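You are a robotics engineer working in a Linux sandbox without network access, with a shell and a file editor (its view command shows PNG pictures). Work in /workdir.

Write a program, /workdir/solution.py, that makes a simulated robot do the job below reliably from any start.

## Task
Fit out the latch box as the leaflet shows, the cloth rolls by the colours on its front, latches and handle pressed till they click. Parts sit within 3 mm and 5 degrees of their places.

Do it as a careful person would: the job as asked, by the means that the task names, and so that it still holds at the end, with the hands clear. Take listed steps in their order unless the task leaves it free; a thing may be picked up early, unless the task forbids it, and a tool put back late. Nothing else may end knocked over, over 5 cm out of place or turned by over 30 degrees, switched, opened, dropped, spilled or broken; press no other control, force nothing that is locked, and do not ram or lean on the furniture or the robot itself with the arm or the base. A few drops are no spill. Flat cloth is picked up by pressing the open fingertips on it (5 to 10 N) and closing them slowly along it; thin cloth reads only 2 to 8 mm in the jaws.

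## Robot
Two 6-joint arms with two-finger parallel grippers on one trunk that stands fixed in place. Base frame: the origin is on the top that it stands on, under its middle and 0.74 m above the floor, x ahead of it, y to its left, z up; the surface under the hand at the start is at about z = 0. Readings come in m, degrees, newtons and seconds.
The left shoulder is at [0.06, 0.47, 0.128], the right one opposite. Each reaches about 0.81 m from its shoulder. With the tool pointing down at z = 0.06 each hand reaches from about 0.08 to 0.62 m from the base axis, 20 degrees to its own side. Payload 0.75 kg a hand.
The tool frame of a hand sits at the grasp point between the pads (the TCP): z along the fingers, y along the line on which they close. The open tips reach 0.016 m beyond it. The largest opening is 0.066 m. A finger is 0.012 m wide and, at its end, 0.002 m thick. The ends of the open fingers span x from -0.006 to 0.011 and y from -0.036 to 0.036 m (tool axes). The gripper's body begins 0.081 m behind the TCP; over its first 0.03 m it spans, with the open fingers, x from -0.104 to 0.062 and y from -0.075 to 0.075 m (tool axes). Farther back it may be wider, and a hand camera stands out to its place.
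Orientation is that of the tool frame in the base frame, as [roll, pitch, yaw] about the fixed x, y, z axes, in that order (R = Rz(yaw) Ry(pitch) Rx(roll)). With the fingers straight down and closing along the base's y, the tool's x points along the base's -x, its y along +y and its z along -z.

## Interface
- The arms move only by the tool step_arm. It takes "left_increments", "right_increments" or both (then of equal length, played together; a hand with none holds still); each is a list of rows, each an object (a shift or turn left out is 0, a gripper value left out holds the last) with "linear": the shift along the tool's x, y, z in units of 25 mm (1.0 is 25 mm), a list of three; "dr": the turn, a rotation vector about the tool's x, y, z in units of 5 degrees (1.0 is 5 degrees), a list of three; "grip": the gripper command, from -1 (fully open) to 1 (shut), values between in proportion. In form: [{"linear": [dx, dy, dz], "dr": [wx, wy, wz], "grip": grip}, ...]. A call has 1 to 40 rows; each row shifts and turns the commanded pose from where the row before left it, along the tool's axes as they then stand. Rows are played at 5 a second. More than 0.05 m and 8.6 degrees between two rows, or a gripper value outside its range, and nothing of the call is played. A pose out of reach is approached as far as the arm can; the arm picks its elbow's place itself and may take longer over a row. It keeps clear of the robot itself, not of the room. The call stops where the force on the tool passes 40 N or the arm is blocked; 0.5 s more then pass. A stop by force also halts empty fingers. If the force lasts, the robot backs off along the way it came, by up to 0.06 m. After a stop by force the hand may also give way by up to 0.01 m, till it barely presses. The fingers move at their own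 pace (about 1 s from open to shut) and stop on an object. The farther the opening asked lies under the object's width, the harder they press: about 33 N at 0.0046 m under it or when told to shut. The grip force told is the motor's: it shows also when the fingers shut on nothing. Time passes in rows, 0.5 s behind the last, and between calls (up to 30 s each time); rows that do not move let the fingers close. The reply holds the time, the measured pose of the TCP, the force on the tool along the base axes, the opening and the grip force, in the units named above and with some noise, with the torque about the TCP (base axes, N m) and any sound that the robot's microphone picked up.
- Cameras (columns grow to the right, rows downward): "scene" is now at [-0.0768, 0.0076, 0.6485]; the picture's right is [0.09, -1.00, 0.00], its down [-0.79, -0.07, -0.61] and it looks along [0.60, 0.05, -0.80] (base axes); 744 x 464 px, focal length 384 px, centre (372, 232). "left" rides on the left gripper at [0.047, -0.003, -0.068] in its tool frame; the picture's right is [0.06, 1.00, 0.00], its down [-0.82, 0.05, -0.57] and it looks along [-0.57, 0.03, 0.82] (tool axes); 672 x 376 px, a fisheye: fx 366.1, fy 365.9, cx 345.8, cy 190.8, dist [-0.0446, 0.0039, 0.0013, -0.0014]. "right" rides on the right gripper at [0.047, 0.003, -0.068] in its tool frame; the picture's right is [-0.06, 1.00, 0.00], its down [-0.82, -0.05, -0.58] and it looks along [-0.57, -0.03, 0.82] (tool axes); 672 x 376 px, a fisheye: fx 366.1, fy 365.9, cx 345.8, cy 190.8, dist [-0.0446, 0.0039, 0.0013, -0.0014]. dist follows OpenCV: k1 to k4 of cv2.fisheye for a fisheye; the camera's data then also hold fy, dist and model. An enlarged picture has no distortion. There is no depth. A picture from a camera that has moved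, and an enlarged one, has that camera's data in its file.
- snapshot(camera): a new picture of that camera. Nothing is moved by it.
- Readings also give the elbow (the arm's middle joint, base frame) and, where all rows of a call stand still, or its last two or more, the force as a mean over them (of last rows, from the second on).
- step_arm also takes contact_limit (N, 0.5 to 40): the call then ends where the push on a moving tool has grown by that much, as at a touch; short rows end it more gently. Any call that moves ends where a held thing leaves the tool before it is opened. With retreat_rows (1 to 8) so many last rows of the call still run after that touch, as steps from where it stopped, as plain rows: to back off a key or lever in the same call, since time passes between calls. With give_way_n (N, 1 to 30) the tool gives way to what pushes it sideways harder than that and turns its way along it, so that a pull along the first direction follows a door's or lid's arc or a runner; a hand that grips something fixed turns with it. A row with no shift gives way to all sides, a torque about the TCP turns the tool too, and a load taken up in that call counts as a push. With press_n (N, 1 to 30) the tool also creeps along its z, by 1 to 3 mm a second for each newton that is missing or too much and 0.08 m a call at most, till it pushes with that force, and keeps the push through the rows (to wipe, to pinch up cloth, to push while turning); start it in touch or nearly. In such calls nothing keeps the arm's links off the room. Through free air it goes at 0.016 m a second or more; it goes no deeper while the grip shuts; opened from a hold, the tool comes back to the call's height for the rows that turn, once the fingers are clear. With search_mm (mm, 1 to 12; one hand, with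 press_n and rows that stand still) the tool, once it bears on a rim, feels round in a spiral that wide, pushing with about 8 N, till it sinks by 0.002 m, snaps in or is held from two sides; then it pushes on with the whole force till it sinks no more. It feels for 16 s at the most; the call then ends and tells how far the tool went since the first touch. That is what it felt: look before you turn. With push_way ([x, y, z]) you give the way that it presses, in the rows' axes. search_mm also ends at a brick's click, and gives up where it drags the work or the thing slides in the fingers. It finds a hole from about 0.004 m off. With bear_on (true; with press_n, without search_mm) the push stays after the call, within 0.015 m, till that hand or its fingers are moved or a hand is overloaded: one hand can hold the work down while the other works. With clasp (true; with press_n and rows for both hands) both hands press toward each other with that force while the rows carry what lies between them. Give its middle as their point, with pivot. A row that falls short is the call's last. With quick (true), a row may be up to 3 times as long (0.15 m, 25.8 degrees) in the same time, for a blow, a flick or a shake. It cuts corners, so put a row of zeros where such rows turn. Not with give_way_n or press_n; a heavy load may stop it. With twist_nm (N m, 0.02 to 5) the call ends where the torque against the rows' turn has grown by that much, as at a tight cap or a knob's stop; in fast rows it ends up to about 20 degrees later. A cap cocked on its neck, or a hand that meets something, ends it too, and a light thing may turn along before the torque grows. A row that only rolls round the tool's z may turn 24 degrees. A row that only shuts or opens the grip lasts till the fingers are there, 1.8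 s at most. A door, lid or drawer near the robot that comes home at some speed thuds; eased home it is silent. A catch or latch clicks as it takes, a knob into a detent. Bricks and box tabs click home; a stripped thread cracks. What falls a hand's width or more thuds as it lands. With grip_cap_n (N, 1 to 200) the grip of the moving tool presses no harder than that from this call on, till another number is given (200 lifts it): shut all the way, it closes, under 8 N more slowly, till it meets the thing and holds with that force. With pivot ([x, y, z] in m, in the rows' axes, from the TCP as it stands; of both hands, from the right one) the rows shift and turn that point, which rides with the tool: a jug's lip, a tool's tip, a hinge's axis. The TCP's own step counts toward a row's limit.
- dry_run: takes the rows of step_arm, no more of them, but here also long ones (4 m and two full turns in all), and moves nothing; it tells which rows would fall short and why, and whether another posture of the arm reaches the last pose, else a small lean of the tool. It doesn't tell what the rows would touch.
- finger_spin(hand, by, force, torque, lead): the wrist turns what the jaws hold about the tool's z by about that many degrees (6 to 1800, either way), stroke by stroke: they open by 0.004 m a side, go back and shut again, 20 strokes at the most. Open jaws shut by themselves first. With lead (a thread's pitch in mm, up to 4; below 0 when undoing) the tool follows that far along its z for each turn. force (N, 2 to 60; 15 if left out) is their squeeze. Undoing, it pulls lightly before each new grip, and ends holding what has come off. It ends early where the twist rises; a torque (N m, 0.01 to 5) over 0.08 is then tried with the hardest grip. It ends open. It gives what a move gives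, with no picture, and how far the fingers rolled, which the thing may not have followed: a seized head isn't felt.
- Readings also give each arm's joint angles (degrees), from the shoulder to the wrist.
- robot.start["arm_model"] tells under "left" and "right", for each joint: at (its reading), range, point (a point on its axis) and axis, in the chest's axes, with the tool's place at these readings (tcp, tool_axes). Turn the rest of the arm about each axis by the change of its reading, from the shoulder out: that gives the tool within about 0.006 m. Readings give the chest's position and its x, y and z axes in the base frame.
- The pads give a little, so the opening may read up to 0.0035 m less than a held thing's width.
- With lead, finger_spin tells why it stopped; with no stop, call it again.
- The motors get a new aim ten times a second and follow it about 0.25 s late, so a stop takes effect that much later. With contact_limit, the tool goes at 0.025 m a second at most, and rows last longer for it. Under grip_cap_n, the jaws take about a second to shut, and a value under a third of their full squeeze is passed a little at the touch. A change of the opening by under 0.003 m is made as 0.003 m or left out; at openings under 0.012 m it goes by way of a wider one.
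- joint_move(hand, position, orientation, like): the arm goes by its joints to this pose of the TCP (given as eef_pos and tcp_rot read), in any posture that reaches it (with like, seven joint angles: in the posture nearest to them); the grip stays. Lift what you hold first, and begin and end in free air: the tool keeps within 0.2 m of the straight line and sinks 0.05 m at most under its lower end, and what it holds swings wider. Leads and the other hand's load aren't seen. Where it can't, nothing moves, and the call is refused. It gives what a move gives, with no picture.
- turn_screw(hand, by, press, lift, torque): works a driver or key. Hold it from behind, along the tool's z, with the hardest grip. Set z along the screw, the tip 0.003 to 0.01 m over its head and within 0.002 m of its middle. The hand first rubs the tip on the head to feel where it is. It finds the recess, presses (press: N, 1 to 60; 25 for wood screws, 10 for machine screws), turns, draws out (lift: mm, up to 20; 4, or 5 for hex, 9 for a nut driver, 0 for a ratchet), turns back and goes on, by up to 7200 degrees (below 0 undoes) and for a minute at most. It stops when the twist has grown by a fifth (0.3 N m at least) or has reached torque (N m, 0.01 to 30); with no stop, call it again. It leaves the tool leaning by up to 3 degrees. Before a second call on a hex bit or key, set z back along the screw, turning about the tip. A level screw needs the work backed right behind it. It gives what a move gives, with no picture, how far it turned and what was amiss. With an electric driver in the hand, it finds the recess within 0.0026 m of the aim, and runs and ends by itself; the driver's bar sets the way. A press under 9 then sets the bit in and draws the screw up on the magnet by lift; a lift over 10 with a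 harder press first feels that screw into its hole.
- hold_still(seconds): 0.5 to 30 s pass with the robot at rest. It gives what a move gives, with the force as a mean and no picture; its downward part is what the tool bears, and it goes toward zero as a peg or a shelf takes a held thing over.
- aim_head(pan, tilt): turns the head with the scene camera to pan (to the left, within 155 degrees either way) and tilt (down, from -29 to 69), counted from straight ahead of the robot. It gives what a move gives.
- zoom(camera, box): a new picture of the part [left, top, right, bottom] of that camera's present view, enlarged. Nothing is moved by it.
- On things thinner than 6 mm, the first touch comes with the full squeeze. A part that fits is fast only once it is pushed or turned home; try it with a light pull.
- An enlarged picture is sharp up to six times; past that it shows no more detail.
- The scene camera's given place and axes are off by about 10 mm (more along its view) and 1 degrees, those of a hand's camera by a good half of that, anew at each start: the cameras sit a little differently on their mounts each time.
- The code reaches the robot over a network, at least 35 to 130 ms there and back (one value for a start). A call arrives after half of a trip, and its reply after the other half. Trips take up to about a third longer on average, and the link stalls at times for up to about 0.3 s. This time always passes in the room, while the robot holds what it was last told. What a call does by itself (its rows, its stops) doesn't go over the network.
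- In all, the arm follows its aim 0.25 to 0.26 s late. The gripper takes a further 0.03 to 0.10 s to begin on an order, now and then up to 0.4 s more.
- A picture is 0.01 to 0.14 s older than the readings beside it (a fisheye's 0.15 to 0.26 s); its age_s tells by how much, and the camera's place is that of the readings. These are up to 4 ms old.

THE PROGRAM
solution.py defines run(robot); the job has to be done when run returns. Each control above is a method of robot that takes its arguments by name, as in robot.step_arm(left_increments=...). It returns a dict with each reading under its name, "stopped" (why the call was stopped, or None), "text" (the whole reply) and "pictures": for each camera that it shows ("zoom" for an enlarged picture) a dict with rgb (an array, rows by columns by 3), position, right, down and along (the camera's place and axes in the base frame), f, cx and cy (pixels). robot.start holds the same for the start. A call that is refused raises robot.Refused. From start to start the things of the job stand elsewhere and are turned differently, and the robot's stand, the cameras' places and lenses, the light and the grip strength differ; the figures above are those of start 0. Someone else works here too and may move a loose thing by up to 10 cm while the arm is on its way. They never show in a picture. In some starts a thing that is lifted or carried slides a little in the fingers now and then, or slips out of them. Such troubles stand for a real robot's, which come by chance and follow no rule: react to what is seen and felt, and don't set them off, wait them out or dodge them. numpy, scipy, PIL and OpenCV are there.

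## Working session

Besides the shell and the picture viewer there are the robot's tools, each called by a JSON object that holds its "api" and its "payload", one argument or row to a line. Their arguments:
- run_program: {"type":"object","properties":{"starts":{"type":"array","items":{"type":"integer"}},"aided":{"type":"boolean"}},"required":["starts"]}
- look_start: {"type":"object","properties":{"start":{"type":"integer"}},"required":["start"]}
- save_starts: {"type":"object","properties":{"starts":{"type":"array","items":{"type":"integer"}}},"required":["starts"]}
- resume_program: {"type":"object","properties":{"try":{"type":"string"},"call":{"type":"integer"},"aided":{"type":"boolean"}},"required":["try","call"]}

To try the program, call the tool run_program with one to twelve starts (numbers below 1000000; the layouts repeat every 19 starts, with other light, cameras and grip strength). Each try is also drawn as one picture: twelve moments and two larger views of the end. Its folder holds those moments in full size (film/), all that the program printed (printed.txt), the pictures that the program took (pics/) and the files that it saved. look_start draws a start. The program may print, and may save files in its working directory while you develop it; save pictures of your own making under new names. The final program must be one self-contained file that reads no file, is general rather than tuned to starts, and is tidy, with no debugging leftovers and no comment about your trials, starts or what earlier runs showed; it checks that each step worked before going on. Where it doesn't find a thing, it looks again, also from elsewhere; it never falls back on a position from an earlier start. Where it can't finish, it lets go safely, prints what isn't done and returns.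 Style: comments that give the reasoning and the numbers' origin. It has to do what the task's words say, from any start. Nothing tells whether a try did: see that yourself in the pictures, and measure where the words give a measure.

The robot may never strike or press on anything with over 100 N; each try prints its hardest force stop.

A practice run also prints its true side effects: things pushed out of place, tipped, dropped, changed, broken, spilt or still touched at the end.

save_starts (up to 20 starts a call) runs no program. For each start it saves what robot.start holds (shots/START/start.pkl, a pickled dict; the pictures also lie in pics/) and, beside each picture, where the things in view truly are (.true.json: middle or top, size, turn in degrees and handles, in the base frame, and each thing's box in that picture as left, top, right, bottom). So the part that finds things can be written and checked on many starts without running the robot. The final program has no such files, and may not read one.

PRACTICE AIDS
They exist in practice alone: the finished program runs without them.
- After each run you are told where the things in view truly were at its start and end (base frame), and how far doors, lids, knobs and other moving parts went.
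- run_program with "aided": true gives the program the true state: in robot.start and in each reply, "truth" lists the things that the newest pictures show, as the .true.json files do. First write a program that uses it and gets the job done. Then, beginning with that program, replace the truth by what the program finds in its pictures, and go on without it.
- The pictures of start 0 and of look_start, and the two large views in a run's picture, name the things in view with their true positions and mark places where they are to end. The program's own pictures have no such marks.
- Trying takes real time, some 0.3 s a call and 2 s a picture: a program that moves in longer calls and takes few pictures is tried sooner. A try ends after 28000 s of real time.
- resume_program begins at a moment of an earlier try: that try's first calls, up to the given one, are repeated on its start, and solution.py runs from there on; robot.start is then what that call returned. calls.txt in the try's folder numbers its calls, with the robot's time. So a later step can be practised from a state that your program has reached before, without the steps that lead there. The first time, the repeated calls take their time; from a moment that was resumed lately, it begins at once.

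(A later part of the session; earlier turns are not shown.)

```bash
cd /workdir; ls; ls src dev tools runs; wc -l src/*.py; cat src/1_geometry.py src/2_kit.py
```

```text
dev
pics
runs
shots
solution.py
src
start0
tools
dev:
__pycache__
ba.pkl
ba.py
ba2.py
base.py
fba.py
kin.py
kit.py
loc.pkl
loc2.pkl
loc2.py
mounts.pkl
off.py
vis.py
wrap.py

runs:
002_start1
003_start0
004_start0
005_start0
005_start10
005_start12
005_start5
006_start0
006_start10
006_start14
006_start4
007_start0
008_start10
008_start14
008_start4
008_start7
009_start0
009_start10
010_start0
010_start3
011_start3
012_start0
012_start10

src:
1_geometry.py
2_kit.py
3_vision.py
4_arm.py
5_eyes.py
6_plan.py
7_job.py

tools:
mos.py
  239 src/1_geometry.py
  145 src/2_kit.py
  265 src/3_vision.py
  337 src/4_arm.py
  253 src/5_eyes.py
  111 src/6_plan.py
  120 src/7_job.py
 1470 total
"""Fits out the latch box: dividers, cloth rolls, lid, latches and handle.

The parts have about a millimetre of play, and the arms' readings are off by ten times that.
So everything is measured by laying edge models of the kit over the pictures: the cameras'
mounts, the arms' joint errors, each part where it stands, and each part again in the fingers
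just above its place.

Lengths are in mm. A pose is a 4 x 4 matrix in the kit's frame: its origin is on the table under
the box's middle, x points away from the robot, y along the box to the left, z up.
"""
import itertools
from dataclasses import dataclass, field, fields, replace

import cv2
import numpy as np
from scipy.linalg import block_diag
from scipy.spatial import ConvexHull
from scipy.spatial.transform import Rotation

DEG = np.pi / 180


class Setback(Exception):
    """A step went wrong in a way that a new look and a new try may mend."""


class Stuck(Exception):
    """The job cannot go on."""


# ------------------------------------------------------------------------------------- geometry

def frame(rotation=np.eye(3), position=(0, 0, 0)):
    pose = np.eye(4)
    pose[:3, :3], pose[:3, 3] = rotation, position
    return pose


def turn(vector):
    return cv2.Rodrigues(np.array(vector, float))[0]


def at(x=0, y=0, z=0, yaw=0, pitch=0, roll=0):
    """A pose from a position and angles in degrees about the fixed x, y and z axes."""
    return frame(turn([0, 0, yaw * DEG]) @ turn([0, pitch * DEG, 0]) @ turn([roll * DEG, 0, 0]),
                 (x, y, z))


def inverse(pose):
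    return frame(pose[:3, :3].T, -pose[:3, :3].T @ pose[:3, 3])


def carry(pose, points):
    return np.asarray(points, float) @ pose[:3, :3].T + pose[:3, 3]


def unit(vectors):
    return vectors / np.maximum(np.linalg.norm(vectors, axis=-1, keepdims=True), 1e-12)


def twist(a, b):
    """The shift and the turn (rad), in the outer frame's axes, that take pose a to pose b."""
    spin = Rotation.from_matrix(b[:3, :3] @ a[:3, :3].T).as_rotvec()
    return np.r_[b[:3, 3] - a[:3, 3], spin]


def twisted(pose, by):
    return frame(turn(by[3:]) @ pose[:3, :3], pose[:3, 3] + by[:3])


def apart(a, b):
    """The distance (mm) and the angle (degrees) between two poses."""
    by = twist(a, b)
    return np.linalg.norm(by[:3]), np.linalg.norm(by[3:]) / DEG


def doubt(shift, degrees, axes=np.eye(4)):
    """The covariance of a twist, from standard deviations along and about a pose's axes."""
    root = block_diag(axes[:3, :3] * shift, axes[:3, :3] * degrees * DEG)
    return root @ root.T


# --------------------------------------------------------------------------------------- shapes

FACES = 22  # every solid is stored with this many planes, so that they stack in one array


def _empty(*size, kind=float):
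    return field(default_factory=lambda: np.zeros((0, *size), kind))


@dataclass
class Shape:
    """Edges to find in pictures, and convex solids that hide them and must not be hit."""
    edges: np.ndarray = _empty(4, 3)       # both ends, and the normals of the two faces that meet
    smooth: np.ndarray = _empty(kind=bool)  # such an edge shows only as part of the outline
    weight: np.ndarray = _empty()
    planes: np.ndarray = _empty(FACES, 4)
    corners: np.ndarray = _empty(8, 3)     # of each solid's bounding box
    opaque: np.ndarray = _empty(kind=bool)
    skin: np.ndarray = _empty(3)           # surface points, for shapes that the robot moves

    def __add__(self, other):
        return join([self, other])

    def placed(self, pose):
        edges = self.edges @ pose[:3, :3].T
        edges[:, :2] += pose[:3, 3]
        return replace(self, edges=edges, planes=self.planes @ inverse(pose),
                       corners=carry(pose, self.corners), skin=carry(pose, self.skin))

    def lines(self, keep=slice(None)):
        return Shape(self.edges[keep], self.smooth[keep], self.weight[keep])

    def solids(self):
        return Shape(planes=self.planes, corners=self.corners, opaque=self.opaque, skin=self.skin)

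    def clear(self):
        """Clear plastic hides nothing, and its edges are faint and come in close pairs."""
        return replace(self, weight=self.weight * 0.4, opaque=self.opaque & False)

    def paired(self):
        return self + self.placed(at(yaw=180))


def join(shapes):
    shapes = [Shape(), *shapes]
    return Shape(*[np.concatenate([getattr(s, f.name) for s in shapes]) for f in fields(Shape)])


def lines(edges, smooth=False):
    """Long edges are cut into pieces of 12 mm, each either in a picture or out of it."""
    edges = np.array(edges, float)
    count = np.ceil(np.linalg.norm(edges[:, 1] - edges[:, 0], axis=1) / 12).astype(int)
    pieces = np.repeat(edges, count, 0)
    step = (pieces[:, 1] - pieces[:, 0]) / np.repeat(count, count)[:, None]
    pieces[:, 0] += step * np.concatenate([np.arange(n) for n in count])[:, None]
    pieces[:, 1] = pieces[:, 0] + step
    return Shape(pieces, np.repeat(np.broadcast_to(smooth, len(edges)), count), np.ones(len(pieces)))


def solid(points, grain=None):
    """The convex hull of the points, with surface points `grain` apart if that is given."""
    points = np.array(points, float)
    hull = ConvexHull(points)
    planes = np.unique(hull.equations.round(5), axis=0)
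    planes = np.pad(planes, ((0, FACES - len(planes)), (0, 0)), mode="edge")
    corners = np.array(list(itertools.product(*zip(points.min(0), points.max(0)))))
    skin = np.zeros((0, 3))
    if grain:
        for triangle in points[hull.simplices]:
            n = int(np.ptp(triangle, axis=0).max() * 1.5 / grain) + 1
            mix = np.array([(i, j, n - i - j) for i in range(n + 1) for j in range(n + 1 - i)])
            skin = np.r_[skin, mix @ triangle / n]
        first = np.unique(np.floor(skin / grain), axis=0, return_index=True)[1]
        skin = np.r_[points[hull.vertices], skin[first]]
    return Shape(planes=planes[None], corners=corners[None], opaque=np.ones(1, bool), skin=skin)


def cuboid(x0, x1, y0, y1, z0, z1, grain=None):
    return solid(list(itertools.product((x0, x1), (y0, y1), (z0, z1))), grain)


def prism(outline, axis, low, high, smooth=False, hole=False):
    """The edges of an outline drawn out along an axis; of a hole, those of its mouth at `high`.

    The outline's coordinates are those of the two axes that follow `axis` in cyclic order.
    """
    a = np.array(outline, float)
    if cv2.contourArea(a.astype(np.float32), oriented=True) < 0:
        a = a[::-1]
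    b = np.roll(a, -1, 0)

    def lift(flat, height):
        return np.roll(np.c_[np.full(len(flat), float(height)), flat], axis, 1)

    side, up = lift(unit((b - a)[:, ::-1] * [1, -1]), 0), lift(0 * a, 1)
    if hole:
        return lines(np.stack([lift(a, high), lift(b, high), -side, up], 1))
    return (lines(np.stack([lift(a, high), lift(b, high), side, up], 1))
            + lines(np.stack([lift(a, low), lift(b, low), side, -up], 1))
            + lines(np.stack([lift(a, low), lift(a, high), side, np.roll(side, 1, 0)], 1), smooth))


def oblong(a0, a1, b0, b1, radius=0):
    corners = np.array([(a1 - radius, b1 - radius), (a0 + radius, b1 - radius),
                        (a0 + radius, b0 + radius), (a1 - radius, b0 + radius)], float)
    if not radius:
        return corners
    angles = (np.arange(4)[:, None] * 90 + [0, 30, 60, 90]) * DEG
    return (corners[:, None] + radius * np.stack([np.cos(angles), np.sin(angles)], 2)).reshape(-1, 2)


def circle(x, y, radius, sides=32):
    angles = np.arange(sides) * 2 * np.pi / sides
    return np.c_[x + radius * np.cos(angles), y + radius * np.sin(angles)]


def block(x0, x1, y0, y1, z0, z1, grain=None):
    return prism(oblong(x0, x1, y0, y1), 2, z0, z1) + cuboid(x0, x1, y0, y1, z0, z1, grain)


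def rounded_block(x0, x1, y0, y1, z0, z1, radius, grain):
    spans = [(x0, x1), (y0, y1), (z0, z1)]
    sides = join(prism(oblong(*spans[(k + 1) % 3], *spans[(k + 2) % 3], radius), k,
                       spans[k][0] + radius, spans[k][1] - radius, smooth=True) for k in range(3))
    inset = 0.3 * radius  # the rounding takes this much off a corner
    return sides.lines(sides.smooth) + cuboid(*(np.array(spans) + [inset, -inset]).ravel(), grain)


def cylinder(x, y, radius, z0, z1, grain=None):
    body = solid([(*p, z) for p in circle(x, y, radius, 16) for z in (z0, z1)], grain)
    return prism(circle(x, y, radius), 2, z0, z1, smooth=True) + body


def lathe(profile):
    """The outline edges of a smooth body that is turned about z from (radius, height) points."""
    def ring(radius, height, steps):
        return carry(at(z=height, yaw=steps * 360 / 32), np.c_[circle(0, 0, radius), np.zeros(32)])

    normals = np.r_[[(0, -1)], unit(np.diff(profile, axis=0)[:, ::-1] * [1, -1]), [(0, 1)]]
    rings = [np.stack([ring(*point, 0), ring(*point, 1), ring(*below, 0.5), ring(*above, 0.5)], 1)
             for point, below, above in zip(profile, normals, normals[1:])]
    sides = [np.stack([ring(*low, 0), ring(*high, 0), ring(*normal, -0.5), ring(*normal, 0.5)], 1)
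             for low, high, normal in zip(profile, profile[1:], normals[1:]) if abs(normal[1]) < 0.1]
    return lines(np.concatenate(rings + sides), smooth=True)


def clearance(points, shape, enough=15.0):
    """The least distance from the points to the shape's solids, below 0 where they are inside."""
    low, high = shape.corners.min(1) - enough, shape.corners.max(1) + enough
    least = enough
    for k in np.flatnonzero((low < points.max(0)).all(1) & (high > points.min(0)).all(1)):
        near = points[((points > low[k]) & (points < high[k])).all(1)]
        if len(near):
            least = min(least, (near @ shape.planes[k, :, :3].T + shape.planes[k, :, 3]).max(1).min())
    return least


# -------------------------------------------------------------------------------------- the kit
# Its dimensions were measured by triangulation in close pictures. A part's frame has its origin
# under the part's middle and the kit's axes when the part is fitted.

BOARD_TOP, BOX_FLOOR, DIVIDER_TOP, BOX_RIM = 10.0, 12.5, 74.5, 82.0
HALF_WIDTH, HALF_LENGTH, WALL = 52.4, 129.0, 2.6
SLOTS = (-76.5, -25.5, 25.5, 76.5)             # y of the short dividers
COLUMNS = (-102.0, -51.0, 0.0, 51.0, 102.0)    # y of the cells, and of the colours on the front
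ROWS = (25.6, -25.6)                           # x of the cells
LATCH_Y, SOCKET_Y = 143.1, 45.0
LID_SEAT, LID_TAB, LID_TOP, SOCKET_TOP = 9.3, 12.7, 35.9, 49.8  # heights in the lid's frame
BLADE, PIN = 17.6, 12.0                        # how far a latch and the handle go in


def tab(z0, z1):
    return (block(-23.5, 23.5, HALF_LENGTH, 155.6, z0, z1)
            + prism(oblong(-13.6, 13.6, 140.4, 145.8), 2, z0, z1, hole=True))


def walls(z0, z1):
    w, l = HALF_WIDTH, HALF_LENGTH
    return (prism(oblong(-w, w, -l, l), 2, z0, z1)
            + (cuboid(w - WALL, w, -l, l, z0, z1) + cuboid(-w, w, l - WALL, l, z0, z1)).paired()).clear()


def box_shape():
    w, l = HALF_WIDTH - WALL, HALF_LENGTH - WALL
    rib = [(2.1, BOX_FLOOR), (5.3, BOX_FLOOR), (5.3, 72), (4.7, 72), (2.1, 65)]
    half = tab(68.2, 81.6)
    for sign in (-1, 1):
        outline = np.array(rib) * [sign, 1]
        half += prism(outline[:, ::-1], 1, 120.1, l) + cuboid(sign * 2.1, sign * 5.3, 120.1, l, BOX_FLOOR, 65)
        for y in SLOTS:
            half += prism(outline + [y, 0], 0, 47, w)
            half += cuboid(47, w, y + sign * 2.1, y + sign * 5.3, BOX_FLOOR, 65)
    patches = join(prism(oblong(0.982 * y - 21.4, 0.982 * y + 21.4, 43, 59.7), 0, 0, HALF_WIDTH + 0.1,
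                         hole=True).placed(at(yaw=180)) for y in COLUMNS)
    strip = cuboid(-HALF_WIDTH, 0.8 - HALF_WIDTH, -127, 127, 41, 61.7)
    inner_rim = prism(oblong(-w, w, -l, l), 2, BOX_FLOOR, BOX_RIM, hole=True).clear()
    return walls(BOARD_TOP, BOX_RIM) + inner_rim + half.paired() + patches + strip


SHORT_STANDS = [at(0, -205 - 45 * k, BOARD_TOP) for k in range(4)]
LONG_STAND = at(215, -305, BOARD_TOP)
LATCH_STANDS = [at(-20, -400, BOARD_TOP), at(60, -400, BOARD_TOP)]
HANDLE_STAND = at(125, -270, BOARD_TOP)
LID_STAND = at(174.5, 0, BOARD_TOP)


def board_shape():
    stops = block(53.8, 63, -110, 110, BOARD_TOP, 19.8) + block(-40, 40, 130, 160, BOARD_TOP, 19.8)
    ring = cylinder(0, SOCKET_Y, 10.9, 0, 12) + prism(circle(0, SOCKET_Y, 4.5), 2, 0, 12, hole=True)
    return join([block(-75, 255, -440, 440, 0, BOARD_TOP), stops.paired(),
                 ring.paired().placed(HANDLE_STAND),
                 block(1.7, 8.8, -90, 90, 0, 15.6).paired().placed(LONG_STAND),
                 *(block(-40, 40, 1.7, 8.8, 0, 15.6).paired().placed(p) for p in SHORT_STANDS),
                 *(block(-16, 16, 2.7, 8.7, 0, 17.4).paired().placed(p) for p in LATCH_STANDS)])


BOX, BOARD = box_shape(), board_shape()
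TABLE = cuboid(-600, 600, -900, 900, -50, 0)
# The leaflet stands just behind the board and leans back by 20 degrees; this wedge holds it
# wherever along the board's middle it is put.
LEAFLET = solid([(x, y, z) for y in (-330, 270) for x, z in ((260, 0), (360, 310), (500, 310), (500, 0))])


def long_divider_shape():
    outline = [(-124.4, 62), (-124.4, 4), (-120.4, 0), (120.4, 0), (124.4, 4), (124.4, 62)]
    for y in SLOTS[::-1]:
        notch = [(4.6, 62), (2.1, 57.1), (2.1, 31.8)]
        outline += [(y + a, z) for a, z in notch] + [(y - a, z) for a, z in notch[::-1]]
    return prism(outline, 0, -1.5, 1.5) + cuboid(-1.5, 1.5, -124.4, 124.4, 0, 62, grain=6)


def short_divider_shape():
    half = [(2.1, 31), (2.1, 5), (4.6, 0), (44.8, 0), (48.8, 4), (48.8, 62)]
    outline = [(z, x) for x, z in half] + [(z, -x) for x, z in half[::-1]]
    return prism(outline, 1, -1.5, 1.5) + cuboid(-48.8, 48.8, -1.5, 1.5, 0, 62, grain=6)


def roll_shape():
    """A cylinder with a paper band round its middle and ends that are rounded off by 2.8 mm."""
    end = [(19.4, 0.1), (20.7, 0.8), (21.5, 2.4)]
    band = prism(circle(0, 0, 21.5), 2, 34, 54, smooth=True)
    band.edges[:, 3] = band.edges[:, 2]  # its rims show on the side that faces the camera
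    return (lathe(end + [(radius, 88 - z) for radius, z in end[::-1]]) + band.lines(~band.smooth)
            + cylinder(0, 0, 21.1, 1, 87, grain=7).solids())


def lid_shape():
    socket = (cylinder(0, SOCKET_Y, 10.9, LID_TOP, SOCKET_TOP)
              + prism(circle(0, SOCKET_Y, 4.3), 2, 0, SOCKET_TOP, hole=True))
    half = tab(LID_SEAT, LID_TAB) + socket + block(53, 55.5, -129.2, 129.2, 0, 10.3)
    body = cuboid(-55, 55, -131, 131, 0, LID_TOP, grain=10).clear()
    tabs = cuboid(-23.5, 23.5, HALF_LENGTH, 155.6, LID_SEAT, LID_TAB, grain=8).paired()
    return (walls(LID_SEAT, LID_TOP).lines() + half.paired() + body + tabs
            + block(-11.9, 11.9, -34.6, 34.6, LID_TOP, 48.8))


def latch_shape():
    return rounded_block(-21.9, 21.9, -8, 8, BLADE, 41.4, 2.5, 5) + block(-12.7, 12.7, -2, 2, 0, BLADE, 4)


def handle_shape():
    leg = cylinder(0, SOCKET_Y, 7.8, PIN, 36.1, grain=5) + cylinder(0, SOCKET_Y, 3.6, 0, PIN, grain=4)
    return rounded_block(-7.7, 7.7, -53.6, 53.6, 36.1, 48.5, 2.5, 5) + leg.paired()


WOOD, LIGHT, DARK = 5, 6, 7  # paints; 0 to 4 are the colours on the box's front


@dataclass(eq=False)
class Kind:
    name: str
    shape: Shape
    spots: list    # points that show the part's paint from any side, the first of them from all
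    rests: list    # the poses in which it can lie on a level floor, upright first
    grips: list    # each a frame for the pads (closing along y, hand towards z) and the width there
    entry: float   # how far over its place it first meets its guides
    play: float    # how far off sideways the guides still take it in
    round: bool = False

    def twins(self):
        """The turns that leave the part looking the same."""
        return [at(yaw=a) for a in range(0, 360, 15 if self.round else 180)]


def grid(xs, ys, zs):
    return list(itertools.product(xs, ys, zs))


LONG = Kind("long divider", long_divider_shape(), grid([0], (0, -115, -51, 51, 115), (52, 42, 58)),
            [at(), at(-31, 0, 1.5, pitch=90)], [(at(0, 0, 50, yaw=90), 3)], 69.5, 1.2)
SHORT = Kind("short divider", short_divider_shape(), grid((12, -12, -42, 42), [0], (52, 42, 58)),
             [at(), at(0, 31, 1.5, roll=90)], [(at(x, 0, 51), 3) for x in (-24, 24)], 69.5, 1.2)
ROLL = Kind("cloth roll", roll_shape(), [(0, 0, 84), *((*p, 86) for p in circle(0, 0, 16, 8)), (0, 0, 72)],
            [at(), at(-44, 0, 21.5, pitch=90)], [(at(0, 0, 80), 43)], 69.5, 2.0, round=True)
LID = Kind("lid", lid_shape(), grid((0, -8, 8), (0, -28, 28), [48]) + grid((-18, 18), (-150, 150), [12]),
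           [at()], [(at(0, 0, 47.5, yaw=90), 23.8)], 28.5, 0.6)
LATCH = Kind("latch", latch_shape(), grid((0, -17, 17), [0], (30, 22, 38)),
             [at(), at(0, 29.5, 8, roll=90)], [(at(0, 0, 33), 16), (at(0, 0, 34, yaw=90), 43.8)], BLADE, 0.6)
HANDLE = Kind("handle", handle_shape(), grid([0], (0, -25, 25, -48, 48), [43]) + grid([0], (-45, 45), [24]),
              [at(), at(-42, 0, 7.7, pitch=90)], [(at(0, 0, 45, yaw=90), 15.4)], PIN, 0.6)
```

```bash
cd /workdir; cat src/4_arm.py; cat solution.py; cat dev/wrap.py
```

```text
# ------------------------------------------------------------------------------------- the arms
# The gripper's outline was measured in side views, in tool axes. The fingers are wedges whose
# inner faces meet at the tips, so they grip near the tips.

PAD = at(2.2, 0, 8)     # the middle of the gripping faces
DOWN = at(pitch=180)    # fingers down, the hand's camera towards -x
OPEN = 66.0
PALM = join([cuboid(-30, 26, -75, 75, -111, -81, 10), cuboid(-45, 24, -26, 26, -160, -100, 12),
             cuboid(-126, -45, -24, 24, -141, -95, 12), cuboid(-36, 32, -26, 26, -230, -160, 15)])
CAMERA_CASE = cuboid(-10, 10, -10, 10, -24, -2, 6)  # in the camera's own axes
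FINGER = (solid(grid((-3, 7.3), (0, 2), [16]) + grid((-17, 17.5), [4.2], [-25])
                + grid((-11, 15), [22], [-25]), 4)
          + solid(grid((-17, 17.5), [4.2], [-25]) + grid((-11, 15), [22], [-25])
                  + grid((-27, 30), (6, 29), [-48]) + grid((-20, 23), (6, 30), [-81]), 7))
# The three edges of a finger that its hand's camera sees against the background.
FINGER_EDGES = lines([(a, b, (0.5, 0, -0.8), (0.5, 0, -0.8)) for a, b in (
    ((7.3, 0.1, 16), (-2.9, -0.1, 15.4)), ((-2.9, -0.1, 15.4), (-24.9, 6.1, -45)),
    ((7.3, 0.1, 16), (12.5, 13.8, -12)))])


def both_fingers(shape, opening):
    left = at(y=opening / 2)
    return shape.placed(left) + shape.placed(np.diag([1.0, -1, 1, 1]) @ left)


def bar(a, b, half_width):
    """A square bar from point a to point b."""
    axes = np.linalg.svd((b - a)[None])[2]
    return solid([end + half_width * (i * axes[1] + j * axes[2])
                  for end, i, j in grid((a, b), (-1, 1), (-1, 1))])


class Link:
    """Calls the robot and keeps its latest readings."""

    def __init__(self, robot):
        self.robot, self.readings = robot, robot.start

    def move(self, control, **arguments):
        self.readings = getattr(self.robot, control)(**arguments)
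        return self.readings

    def snapshot(self, camera):
        return View(self.robot.snapshot(camera=camera)["pictures"][camera])

    def zoom(self, box):
        return View(self.robot.zoom(camera="scene", box=box)["pictures"]["zoom"])


class Friction:
    """Learns how far each joint's command must lead the joint: a sag, and a band either way."""

    def __init__(self):
        # Per joint: sag, sag per lever of gravity, and band. The first guesses are the leads
        # read off free moves.
        self.values = np.c_[np.zeros(6), (0, 0.75, 0.33, 0.3, 0.3, 0), (0.22, 0.95, 0.62, 0.2, 0.3, 0.33)] * DEG
        self.covariance = np.tile(np.diag(np.array([0.2, 0.15, 0.1]) * DEG) ** 2, (6, 1, 1))

    @staticmethod
    def terms(levers, push):
        return np.c_[np.ones(6), levers, push]

    def lead(self, levers, push):
        return (self.values * self.terms(levers, push)).sum(1)

    def learn(self, levers, push, shortfall, travel):
        """A Kalman step per joint; one that was not sliding tells little. The sag drifts with travel."""
        self.covariance += np.diag(np.array([0.1, 0, 0.05]) * DEG) ** 2 * min(0.12 + travel, 1)
        for k, terms in enumerate(self.terms(levers, push)):
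            gain = self.covariance[k] @ terms
            gain /= terms @ gain + ((0.09 if abs(push[k]) == 1 else 0.25) * DEG) ** 2
            self.values[k] += gain * np.clip(shortfall[k], -0.6 * DEG, 0.6 * DEG)
            self.covariance[k] -= np.outer(gain, terms @ self.covariance[k])


class Arm:
    """One arm, moved by the true pose of its tool.

    Its angles are: the waist's heading, the upper arm's angle from upright, the elbow's bend, and
    the wrist's roll, pitch and roll. What the readings are off by is kept in a Kalman filter:
    the base's shift (3), each joint's offset (6) and its give under gravity (6), and a twist of
    the tool for all that holds only nearby (6).
    """

    # Some degrees inside the joints' ranges; the elbow keeps a bend, as the arm is weak without.
    LOW = np.array([-170, -70, 24, -150, 12, -168]) * DEG
    HIGH = np.array([170, 78, 158, 150, 121, 168]) * DEG
    NEARBY = doubt(0.6, 0.15)
    STIFFNESS = np.array([150, 150, 150, 150, 150, 150])  # N m per radian

    def __init__(self, link, name):
        self.link, self.name = link, name
        model = link.readings["arm_model"][name]
        chest = np.array(link.readings["chest position"])
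        points = (np.array([*model["point"], model["tcp"]]) + chest) * 1000
        self.shoulder = points[1]
        self.lengths = np.linalg.norm(np.diff(points[[1, 3, 5, 7]], axis=0), axis=1)
        self.base = np.eye(4)
        self.errors = np.zeros(21)
        self.covariance = block_diag(np.diag([10.0, 10, 3]) ** 2, np.eye(6) * (2.2 * DEG) ** 2,
                                     np.eye(6) * (0.8 * DEG) ** 2, self.NEARBY)
        self.friction = Friction()
        self.mount = None       # the hand's camera in tool axes
        self.load = None        # the part in the fingers,
        self.grip = None        # and its pose in tool axes
        self.command = self.read_pose()

    def chain(self, angles):
        """The tool's pose in the base frame, the joints' axes and a point on each."""
        axes, points, rotation, point = [], [], np.eye(3), self.shoulder
        upper, fore, hand = self.lengths
        for angle, axis, length in zip(angles, (2, 1, 1, 2, 1, 2), (0, upper, fore, 0, hand, 0)):
            axes.append(rotation[:, axis])
            points.append(point)
            rotation = rotation @ turn(np.eye(3)[axis] * angle)
            point = point + rotation[:, 2] * length
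        return frame(rotation, point), np.array(axes), np.array(points)

    def unchain(self, pose):
        """The angles, elbow up, for a pose in the base frame; out of reach, the elbow is straight."""
        upper, fore, hand = self.lengths
        x, y, z = pose[:3, 3] - pose[:3, 2] * hand - self.shoulder
        heading = np.arctan2(y, x)
        bend = np.arccos(np.clip((x * x + y * y + z * z - upper ** 2 - fore ** 2) / (2 * upper * fore), -1, 1))
        lean = np.arctan2(np.hypot(x, y), z) - np.arctan2(fore * np.sin(bend), upper + fore * np.cos(bend))
        wrist = (turn([0, 0, heading]) @ turn([0, lean + bend, 0])).T @ pose[:3, :3]
        return np.array([heading, lean, bend, np.arctan2(wrist[1, 2], wrist[0, 2]),
                         np.arccos(np.clip(wrist[2, 2], -1, 1)), np.arctan2(wrist[2, 1], -wrist[2, 0])])

    def levers(self, angles):
        """Gravity's lever on each joint for a mass in the gripper's body, in forearm lengths."""
        pose, axes, points = self.chain(angles)
        arm = carry(pose, (0, 0, -110)) - points
        return (axes[:, 0] * arm[:, 1] - axes[:, 1] * arm[:, 0]) / self.lengths[1]

    def offsets(self, angles):
        return self.errors[3:9] + self.errors[9:15] * self.levers(angles)

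    def pose_of(self, angles):
        """Where the tool truly is at these readings."""
        pose = at(*self.errors[:3]) @ self.base @ self.chain(angles + self.offsets(angles))[0]
        return twisted(pose, self.errors[15:])

    def angles_for(self, pose):
        """The readings at which the tool truly has this pose."""
        true = self.unchain(inverse(at(*self.errors[:3]) @ self.base) @ twisted(pose, -self.errors[15:]))
        return true - self.offsets(true - self.offsets(true))

    def allows(self, angles):
        return (angles > self.LOW).all() and (angles < self.HIGH).all()

    def effort(self, pose):
        """A cost for a nearly straight elbow and a much rolled wrist; infinite out of reach."""
        angles = self.angles_for(pose)
        if not self.allows(angles):
            return np.inf
        _, _, bend, forearm_roll, _, tool_roll = angles / DEG
        return (max(52 - bend, 0) / 14) ** 2 + (forearm_roll / 80) ** 2 + (tool_roll / 130) ** 2

    def read_pose(self):
        roll, pitch, yaw = self.link.readings[self.name + "_tcp_rot"]
        return at(*np.array(self.link.readings[self.name + "_eef_pos"]) * 1000, yaw, pitch, roll)

    @property
    def angles(self):
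        return self.unchain(self.read_pose())

    @property
    def pose(self):
        return self.pose_of(self.angles)

    @property
    def opening(self):
        return self.link.readings[self.name + "_opening"] * 1000

    def gripper(self, opening):
        case = Shape() if self.mount is None else CAMERA_CASE.placed(self.mount)
        return PALM + case + both_fingers(FINGER, opening)

    def foot(self):
        """The arm's base and shoulder."""
        x, y, _ = carry(self.base, self.shoulder) + self.errors[:3]
        return (cylinder(x, y, 110, 0, 25) + cylinder(x, y, 70, 25, 165)).solids()

    def limbs(self):
        angles = self.angles
        points = carry(self.base, self.chain(angles + self.offsets(angles))[2]) + self.errors[:3]
        return self.foot() + bar(points[1], points[2], 38) + bar(points[2], points[4], 38)

    def motion(self, angles, point=(0, 0, 0)):
        """The twist of the tool about one of its points per radian of each joint (6 x 6)."""
        pose, axes, points = self.chain(angles + self.offsets(angles))
        rotation = self.base[:3, :3]
        return np.r_[rotation @ np.cross(axes, carry(pose, point) - points).T, rotation @ axes.T]

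    def sensitivity(self):
        """How the tool's twist depends on the filter's state."""
        joints = self.motion(self.angles)
        return np.c_[np.eye(6, 3), joints, joints * self.levers(self.angles), np.eye(6)]

    def hand(self):
        """The gripper as a body for a fit."""
        effect = self.sensitivity()
        return Body(self.gripper(self.opening), self.pose, effect @ self.covariance @ effect.T)

    def learn(self, hand):
        """Takes over what a fit has found out about the gripper's pose."""
        effect = self.sensitivity()
        before = effect @ self.covariance @ effect.T
        gain = self.covariance @ effect.T @ np.linalg.inv(before)
        self.covariance -= gain @ (before - hand.doubt) @ gain.T
        for _ in range(2):
            self.errors += gain @ twist(self.pose, hand.pose)

    def forget(self, distance):
        """What held only nearby fades over some 100 mm of travel."""
        keep = np.r_[np.ones(15), np.full(6, np.exp(-(distance + 3) / 100))]
        self.errors *= keep
        self.covariance *= np.outer(keep, keep)
        self.covariance[15:, 15:] += self.NEARBY * (1 - keep[-1] ** 2)

    def rows_to(self, commands):
        rows, last = [], self.command
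        for command in commands:
            # A row may span 50 mm and 8.6 degrees.
            by = twist(last, command)
            count = int(max(np.linalg.norm(by[:3]) / 48, np.linalg.norm(by[3:]) / (8.3 * DEG))) + 1
            for _ in range(count):
                axes = last[:3, :3].T
                last = twisted(last, by / count)
                rows.append(({"linear": (axes @ by[:3] / count / 25).tolist(),
                              "dr": (axes @ by[3:] / count / (5 * DEG)).tolist()}, last))
        return rows

    def play(self, rows, **options):
        """Plays (row, command after it) pairs. Gives the replies' text."""
        text = ""
        for first in range(0, len(rows), 40):
            batch = rows[first:first + 40]
            reply = self.link.move("step_arm", **{self.name + "_increments": [row for row, _ in batch]}, **options)
            self.command = batch[-1][1]
            text += reply["text"]
            if reply["stopped"] or "out of reach" in reply["text"]:
                self.command = self.read_pose()  # the robot does the same
                raise Setback(reply["stopped"] or "a pose was out of reach")
        return text

    def drive(self, path, free=True, force=0.0):
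        """Moves the joints through angles, one set a row, and lets them come to rest.

        A joint slides only once its command leads by the friction's band. So a moving joint is
        pushed by the band, still for two rows while it catches up, and is then left without a
        push. `free` says that nothing touches the tool; `force` (N) presses it down on the way.
        """
        began, path = self.pose, np.array([self.angles, *path])
        commands, pushes = [], []
        for k in range(1, len(path) + 3):
            angles = path[min(k, len(path) - 1)]
            levers = self.levers(angles)
            pushes.append(np.clip((angles - path[max(k - 3, 0)]) / (0.08 * DEG), -1, 1))
            lead = self.friction.lead(levers, pushes[-1])
            lead -= force * min(k / (len(path) - 1), 1) * self.motion(angles)[2] / 1000 / self.STIFFNESS
            commands.append(self.chain(angles + lead)[0])
        text = self.play(self.rows_to(commands))
        if free:
            self.friction.learn(levers, pushes[-3], path[-1] - self.angles, np.abs(path[-1] - path[0]).max())
        self.forget(np.dot(apart(began, self.pose), (1, 3)))
        return text

    def follow(self, poses, free=True):
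        return self.drive([self.angles_for(pose) for pose in poses], free)

    def glide(self, goal, step=8.0, free=True):
        """A straight move at no more than `step` mm a row."""
        start = self.pose
        count = int(np.max(np.divide(apart(start, goal), (step, 3)))) + 1
        return self.follow([twisted(start, twist(start, goal) * k / count) for k in range(1, count + 1)], free)

    def nudge(self, point, shift, free=True):
        """Shifts a point (tool axes) by the three big joints; the wrist moves in jerks of 0.4 degrees."""
        angles = self.angles
        change = np.r_[np.linalg.solve(self.motion(angles, point)[:3, :3], shift), 0, 0, 0]
        count = int(np.linalg.norm(shift) / 2) + 2
        return self.drive(angles + np.outer(np.arange(1, count + 1) / count, change), free)

    def settle(self, goal, point, within):
        """Brings a point (tool axes) to within so many mm, sideways, of where the goal puts it."""
        for _ in range(7):
            shift = carry(goal, point) - carry(self.pose, point)
            if np.greater(apart(self.pose, goal), (5, 0.9)).any():
                self.glide(goal)
            elif np.linalg.norm(shift * [1, 1, 0.4]) > within:
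                self.nudge(point, shift)
            else:
                return

    def sweep(self, start, goal, step=22.0):
        """Poses on a straight line that eases in and out, turned the way the wrist allows."""
        first, last = self.angles_for(start), self.angles_for(goal)
        count = int(1.3 * max(apart(start, goal)[0] / step, np.abs(last - first).max() / (7 * DEG))) + 1
        share = np.arange(1, count + 1) / count
        share -= 0.1 * np.sin(2 * np.pi * share)
        return [frame(self.pose_of(first + s * (last - first))[:3, :3], (1 - s) * start[:3, 3] + s * goal[:3, 3])
                for s in share[:-1]] + [goal]

    def set_opening(self, opening):
        """Opens or shuts the fingers; at 0 they press with their full force."""
        return self.play([({"grip": float(np.clip(1 - 2 * opening / OPEN, -1, 1))}, self.command)])

    def parked(self):
        """The tool's pose in the base frame beside the board, out of the scene camera's way."""
        side = np.sign(self.shoulder[1])
        return at(*(self.shoulder + [170, 70 * side, 150]), yaw=22 * side) @ DOWN

    def go_to_park(self):
        """A move by the joints, which also leaves the commanded pose exactly known."""
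        self.command = self.parked()
        angles = Rotation.from_matrix(self.command[:3, :3]).as_euler("xyz", degrees=True)
        self.link.move("joint_move", hand=self.name, position=(self.command[:3, 3] / 1000).tolist(),
                       orientation=angles.tolist())

    def find_mount(self):
        """Places the hand's camera by the fingers' edges, seen at two openings."""
        camera = None
        for opening in (OPEN, 30):
            self.set_opening(opening)
            view = self.link.snapshot(self.name)
            if camera is None:
                camera = Body(Shape(), inverse(self.read_pose()) @ view.pose, doubt(7, 0.5))
            view.pose, view.carrier = camera.pose, camera
            fingers = Body(both_fingers(FINGER_EDGES, self.opening), np.eye(4))
            Fit([view], [camera, fingers])
            if fingers.match < 0.7:
                raise Setback(f"the {self.name} camera does not show its fingers clearly")
        self.mount = camera.pose


import sys; sys.path.insert(0,'/workdir/dev')
from wrap import *
def run(robot):
    patch(); job=S.Job(robot); job.prepare(); sc=job.scene; at=S.at
    P=lambda k:[p for p in sc.parts if p.kind is k and p.pose is not None]
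    jobs=[(P(S.LONG)[0],at(0,0,12.5))]+[(p,at(0,y,12.5)) for p,y in zip(P(S.SHORT),S.SLOTS[::-1])]
    for c,y in enumerate(S.COLUMNS): jobs+=[(p,at(x,y,12.5)) for p,x in zip([p for p in P(S.ROLL) if p.paint==c],S.ROWS)]
    jobs+=[(P(S.LID)[0],at(0,0,72.7))]
    try:
      for p,g in jobs:
        log('=====',p.kind.name,pp(g))
        T=job.planner.transfer(p,p.pose,sc.box.pose@g)
        job.pick(p,T); job.put(p,T); job.release(p,T); p.fitted=True
    except Exception: log(traceback.format_exc()); print(traceback.format_exc())
"""development wrapper: logs and overlays"""
import os,sys,time,pickle,traceback
os.environ['OPENBLAS_NUM_THREADS']='1'
import numpy as np, cv2, glob, types
cv2.setNumThreads(1)
np.set_printoptions(precision=2,suppress=True,linewidth=200)
def load():
    src=''.join(open(f).read() for f in sorted(glob.glob('/workdir/src/[0-9]_*.py')))
    m=types.ModuleType('sol'); sys.modules['sol']=m; m.__src__=src
    fn='/tmp/sol_%d.py'%os.getpid(); open(fn,'w').write(src)
    exec(compile(src,fn,'exec'),m.__dict__); return m
S=load(); LOG=None; N=[0]; STATE={'clock':0,'save':True,'truth':None}
def log(*a):
    global LOG
    if LOG is None: LOG=open('log.txt','w')
    print('%6.1f %5.1f'%(STATE['clock'],time.process_time()),*a,file=LOG,flush=True)
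def pp(P):
    if P is None: return 'None'
    e=S.Rotation.from_matrix(P[:3,:3]).as_euler('xyz',degrees=True)
    return '(%.1f %.1f %.1f | %.1f %.1f %.1f)'%(*P[:3,3],*e)
def tw(x): return '[%.2f %.2f %.2f | %.2f %.2f %.2f]'%(*x[:3],*np.degrees(x[3:]))
def overlay(fit,k=1.5):
    ims=[]
    for v in fit.views:
        im=cv2.resize(np.clip(v.image[...,::-1],0,255).astype(np.uint8),None,fx=k,fy=k,interpolation=cv2.INTER_CUBIC)
        for view,body,P,D,w in fit.marks:
            if view is not v: continue
            c=(0,0,255) if isinstance(body,S.Part) else (0,255,0) if body.doubt is None else (255,80,0)
            for u in (v.project(S.carry(body.pose,P))+.5)*k-.5: cv2.circle(im,(int(round(u[0]*4)),int(round(u[1]*4))),4,c,-1,cv2.LINE_AA,2)
        ims.append(im)
    w=max(i.shape[1] for i in ims)
    return np.vstack([np.pad(i,((0,0),(0,w-i.shape[1]),(0,0))) for i in ims])
def name(b):
    for k in (S.LONG,S.SHORT,S.ROLL,S.LID,S.LATCH,S.HANDLE):
        if b.shape is k.shape: return k.name.split()[-1 if k is S.ROLL else 0]
    return b.kind.name if isinstance(b,S.Part) else 'board' if b.shape is S.BOARD else 'box' if b.shape is S.BOX else 'hand' if len(b.shape.planes) else 'cam' if not len(b.shape.edges) else 'fing'
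def patch():
    f0=S.Fit.__init__
    def init(self,views,bodies):
        before=[b.pose for b in bodies]; t=time.process_time(); f0(self,views,bodies)
        caller=sys._getframe(1).f_code.co_name
        if caller=='measure' and not STATE.get('all'): return
        N[0]+=1
        log(f'fit {N[0]:03d} {caller} {time.process_time()-t:.1f}s',' '.join(f'{name(b)}'+(f' {b.seen}/{b.match:.2f}' if b.seen else '')+(tw(S.twist(p,b.pose)) if b.doubt is not None else '') for b,p in zip(bodies,before) if b.doubt is not None or b.seen and (name(b)=='board' or b.match<0.6)))
        if STATE['save']: cv2.imwrite(f'f{N[0]:03d}.jpg',overlay(self),[1,88])
    S.Fit.__init__=init
    m0=S.Link.move
    def move(self,control,**a):
        r=m0(self,control,**a); STATE['clock']=r['clock']; STATE['n']=STATE.get('n',0)+1
        known=('clock','left_','right_','chest','head pan','truth','The joints allow','From here')
        extra=[l for l in r['text'].split('\n') if l.strip() and not l.startswith(known) and 'joints allow' not in l]
        if extra or r['stopped']: log('   <<',control,r['stopped'],extra)
        return r
    S.Link.move=move
    v0=S.View.__init__
    def vinit(self,pic):
        v0(self,pic); self.pic=pic
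    S.View.__init__=vinit
    a0=S.Arm.drive
    def drive(self,path,*a,**k):
        try: return a0(self,path,*a,**k)
        finally:
            rd=self.link.readings; G=self.pose_of(path[-1]); f=sys._getframe(1); names=[]
            while f and len(names)<3:
                if f.f_code.co_name!='follow': names.append(f.f_code.co_name)
                f=f.f_back
            log('  '+'/'.join(names[::-1]),f'{self.name[0]} n={len(path)} to',pp(G),'off',tw(S.twist(G,self.pose)),'F',np.array(rd[self.name+'_force']).round(),'op %.1f'%self.opening,('load '+pp(self.pose@self.grip)) if self.load else '')
    S.Arm.drive=drive
    l0=S.Scene.look
    def look(self,arm,parts=(),*a,**k):
        r=l0(self,arm,parts,*a,**k)
        log('     look',r,'op %.1f'%arm.opening,*[p.kind.name+' '+pp(p.pose) for p in parts])
        return r
    S.Scene.look=look
    s0=S.Scene.survey
    def survey(self,views,*a,**k):
        s0(self,views,*a,**k); log('survey')
        for p in self.parts:
            if not p.fitted: log('    ',p.kind.name,p.paint,pp(p.pose),p.seen,'%.2f'%p.match)
        f=types.SimpleNamespace(views=views,bodies=[p for p in self.parts if p.pose is not None]); S.Fit.sample(f); N[0]+=1
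        log('survey picture',N[0]); cv2.imwrite(f'f{N[0]:03d}.jpg',overlay(f,1),[1,88])
    S.Scene.survey=survey
```

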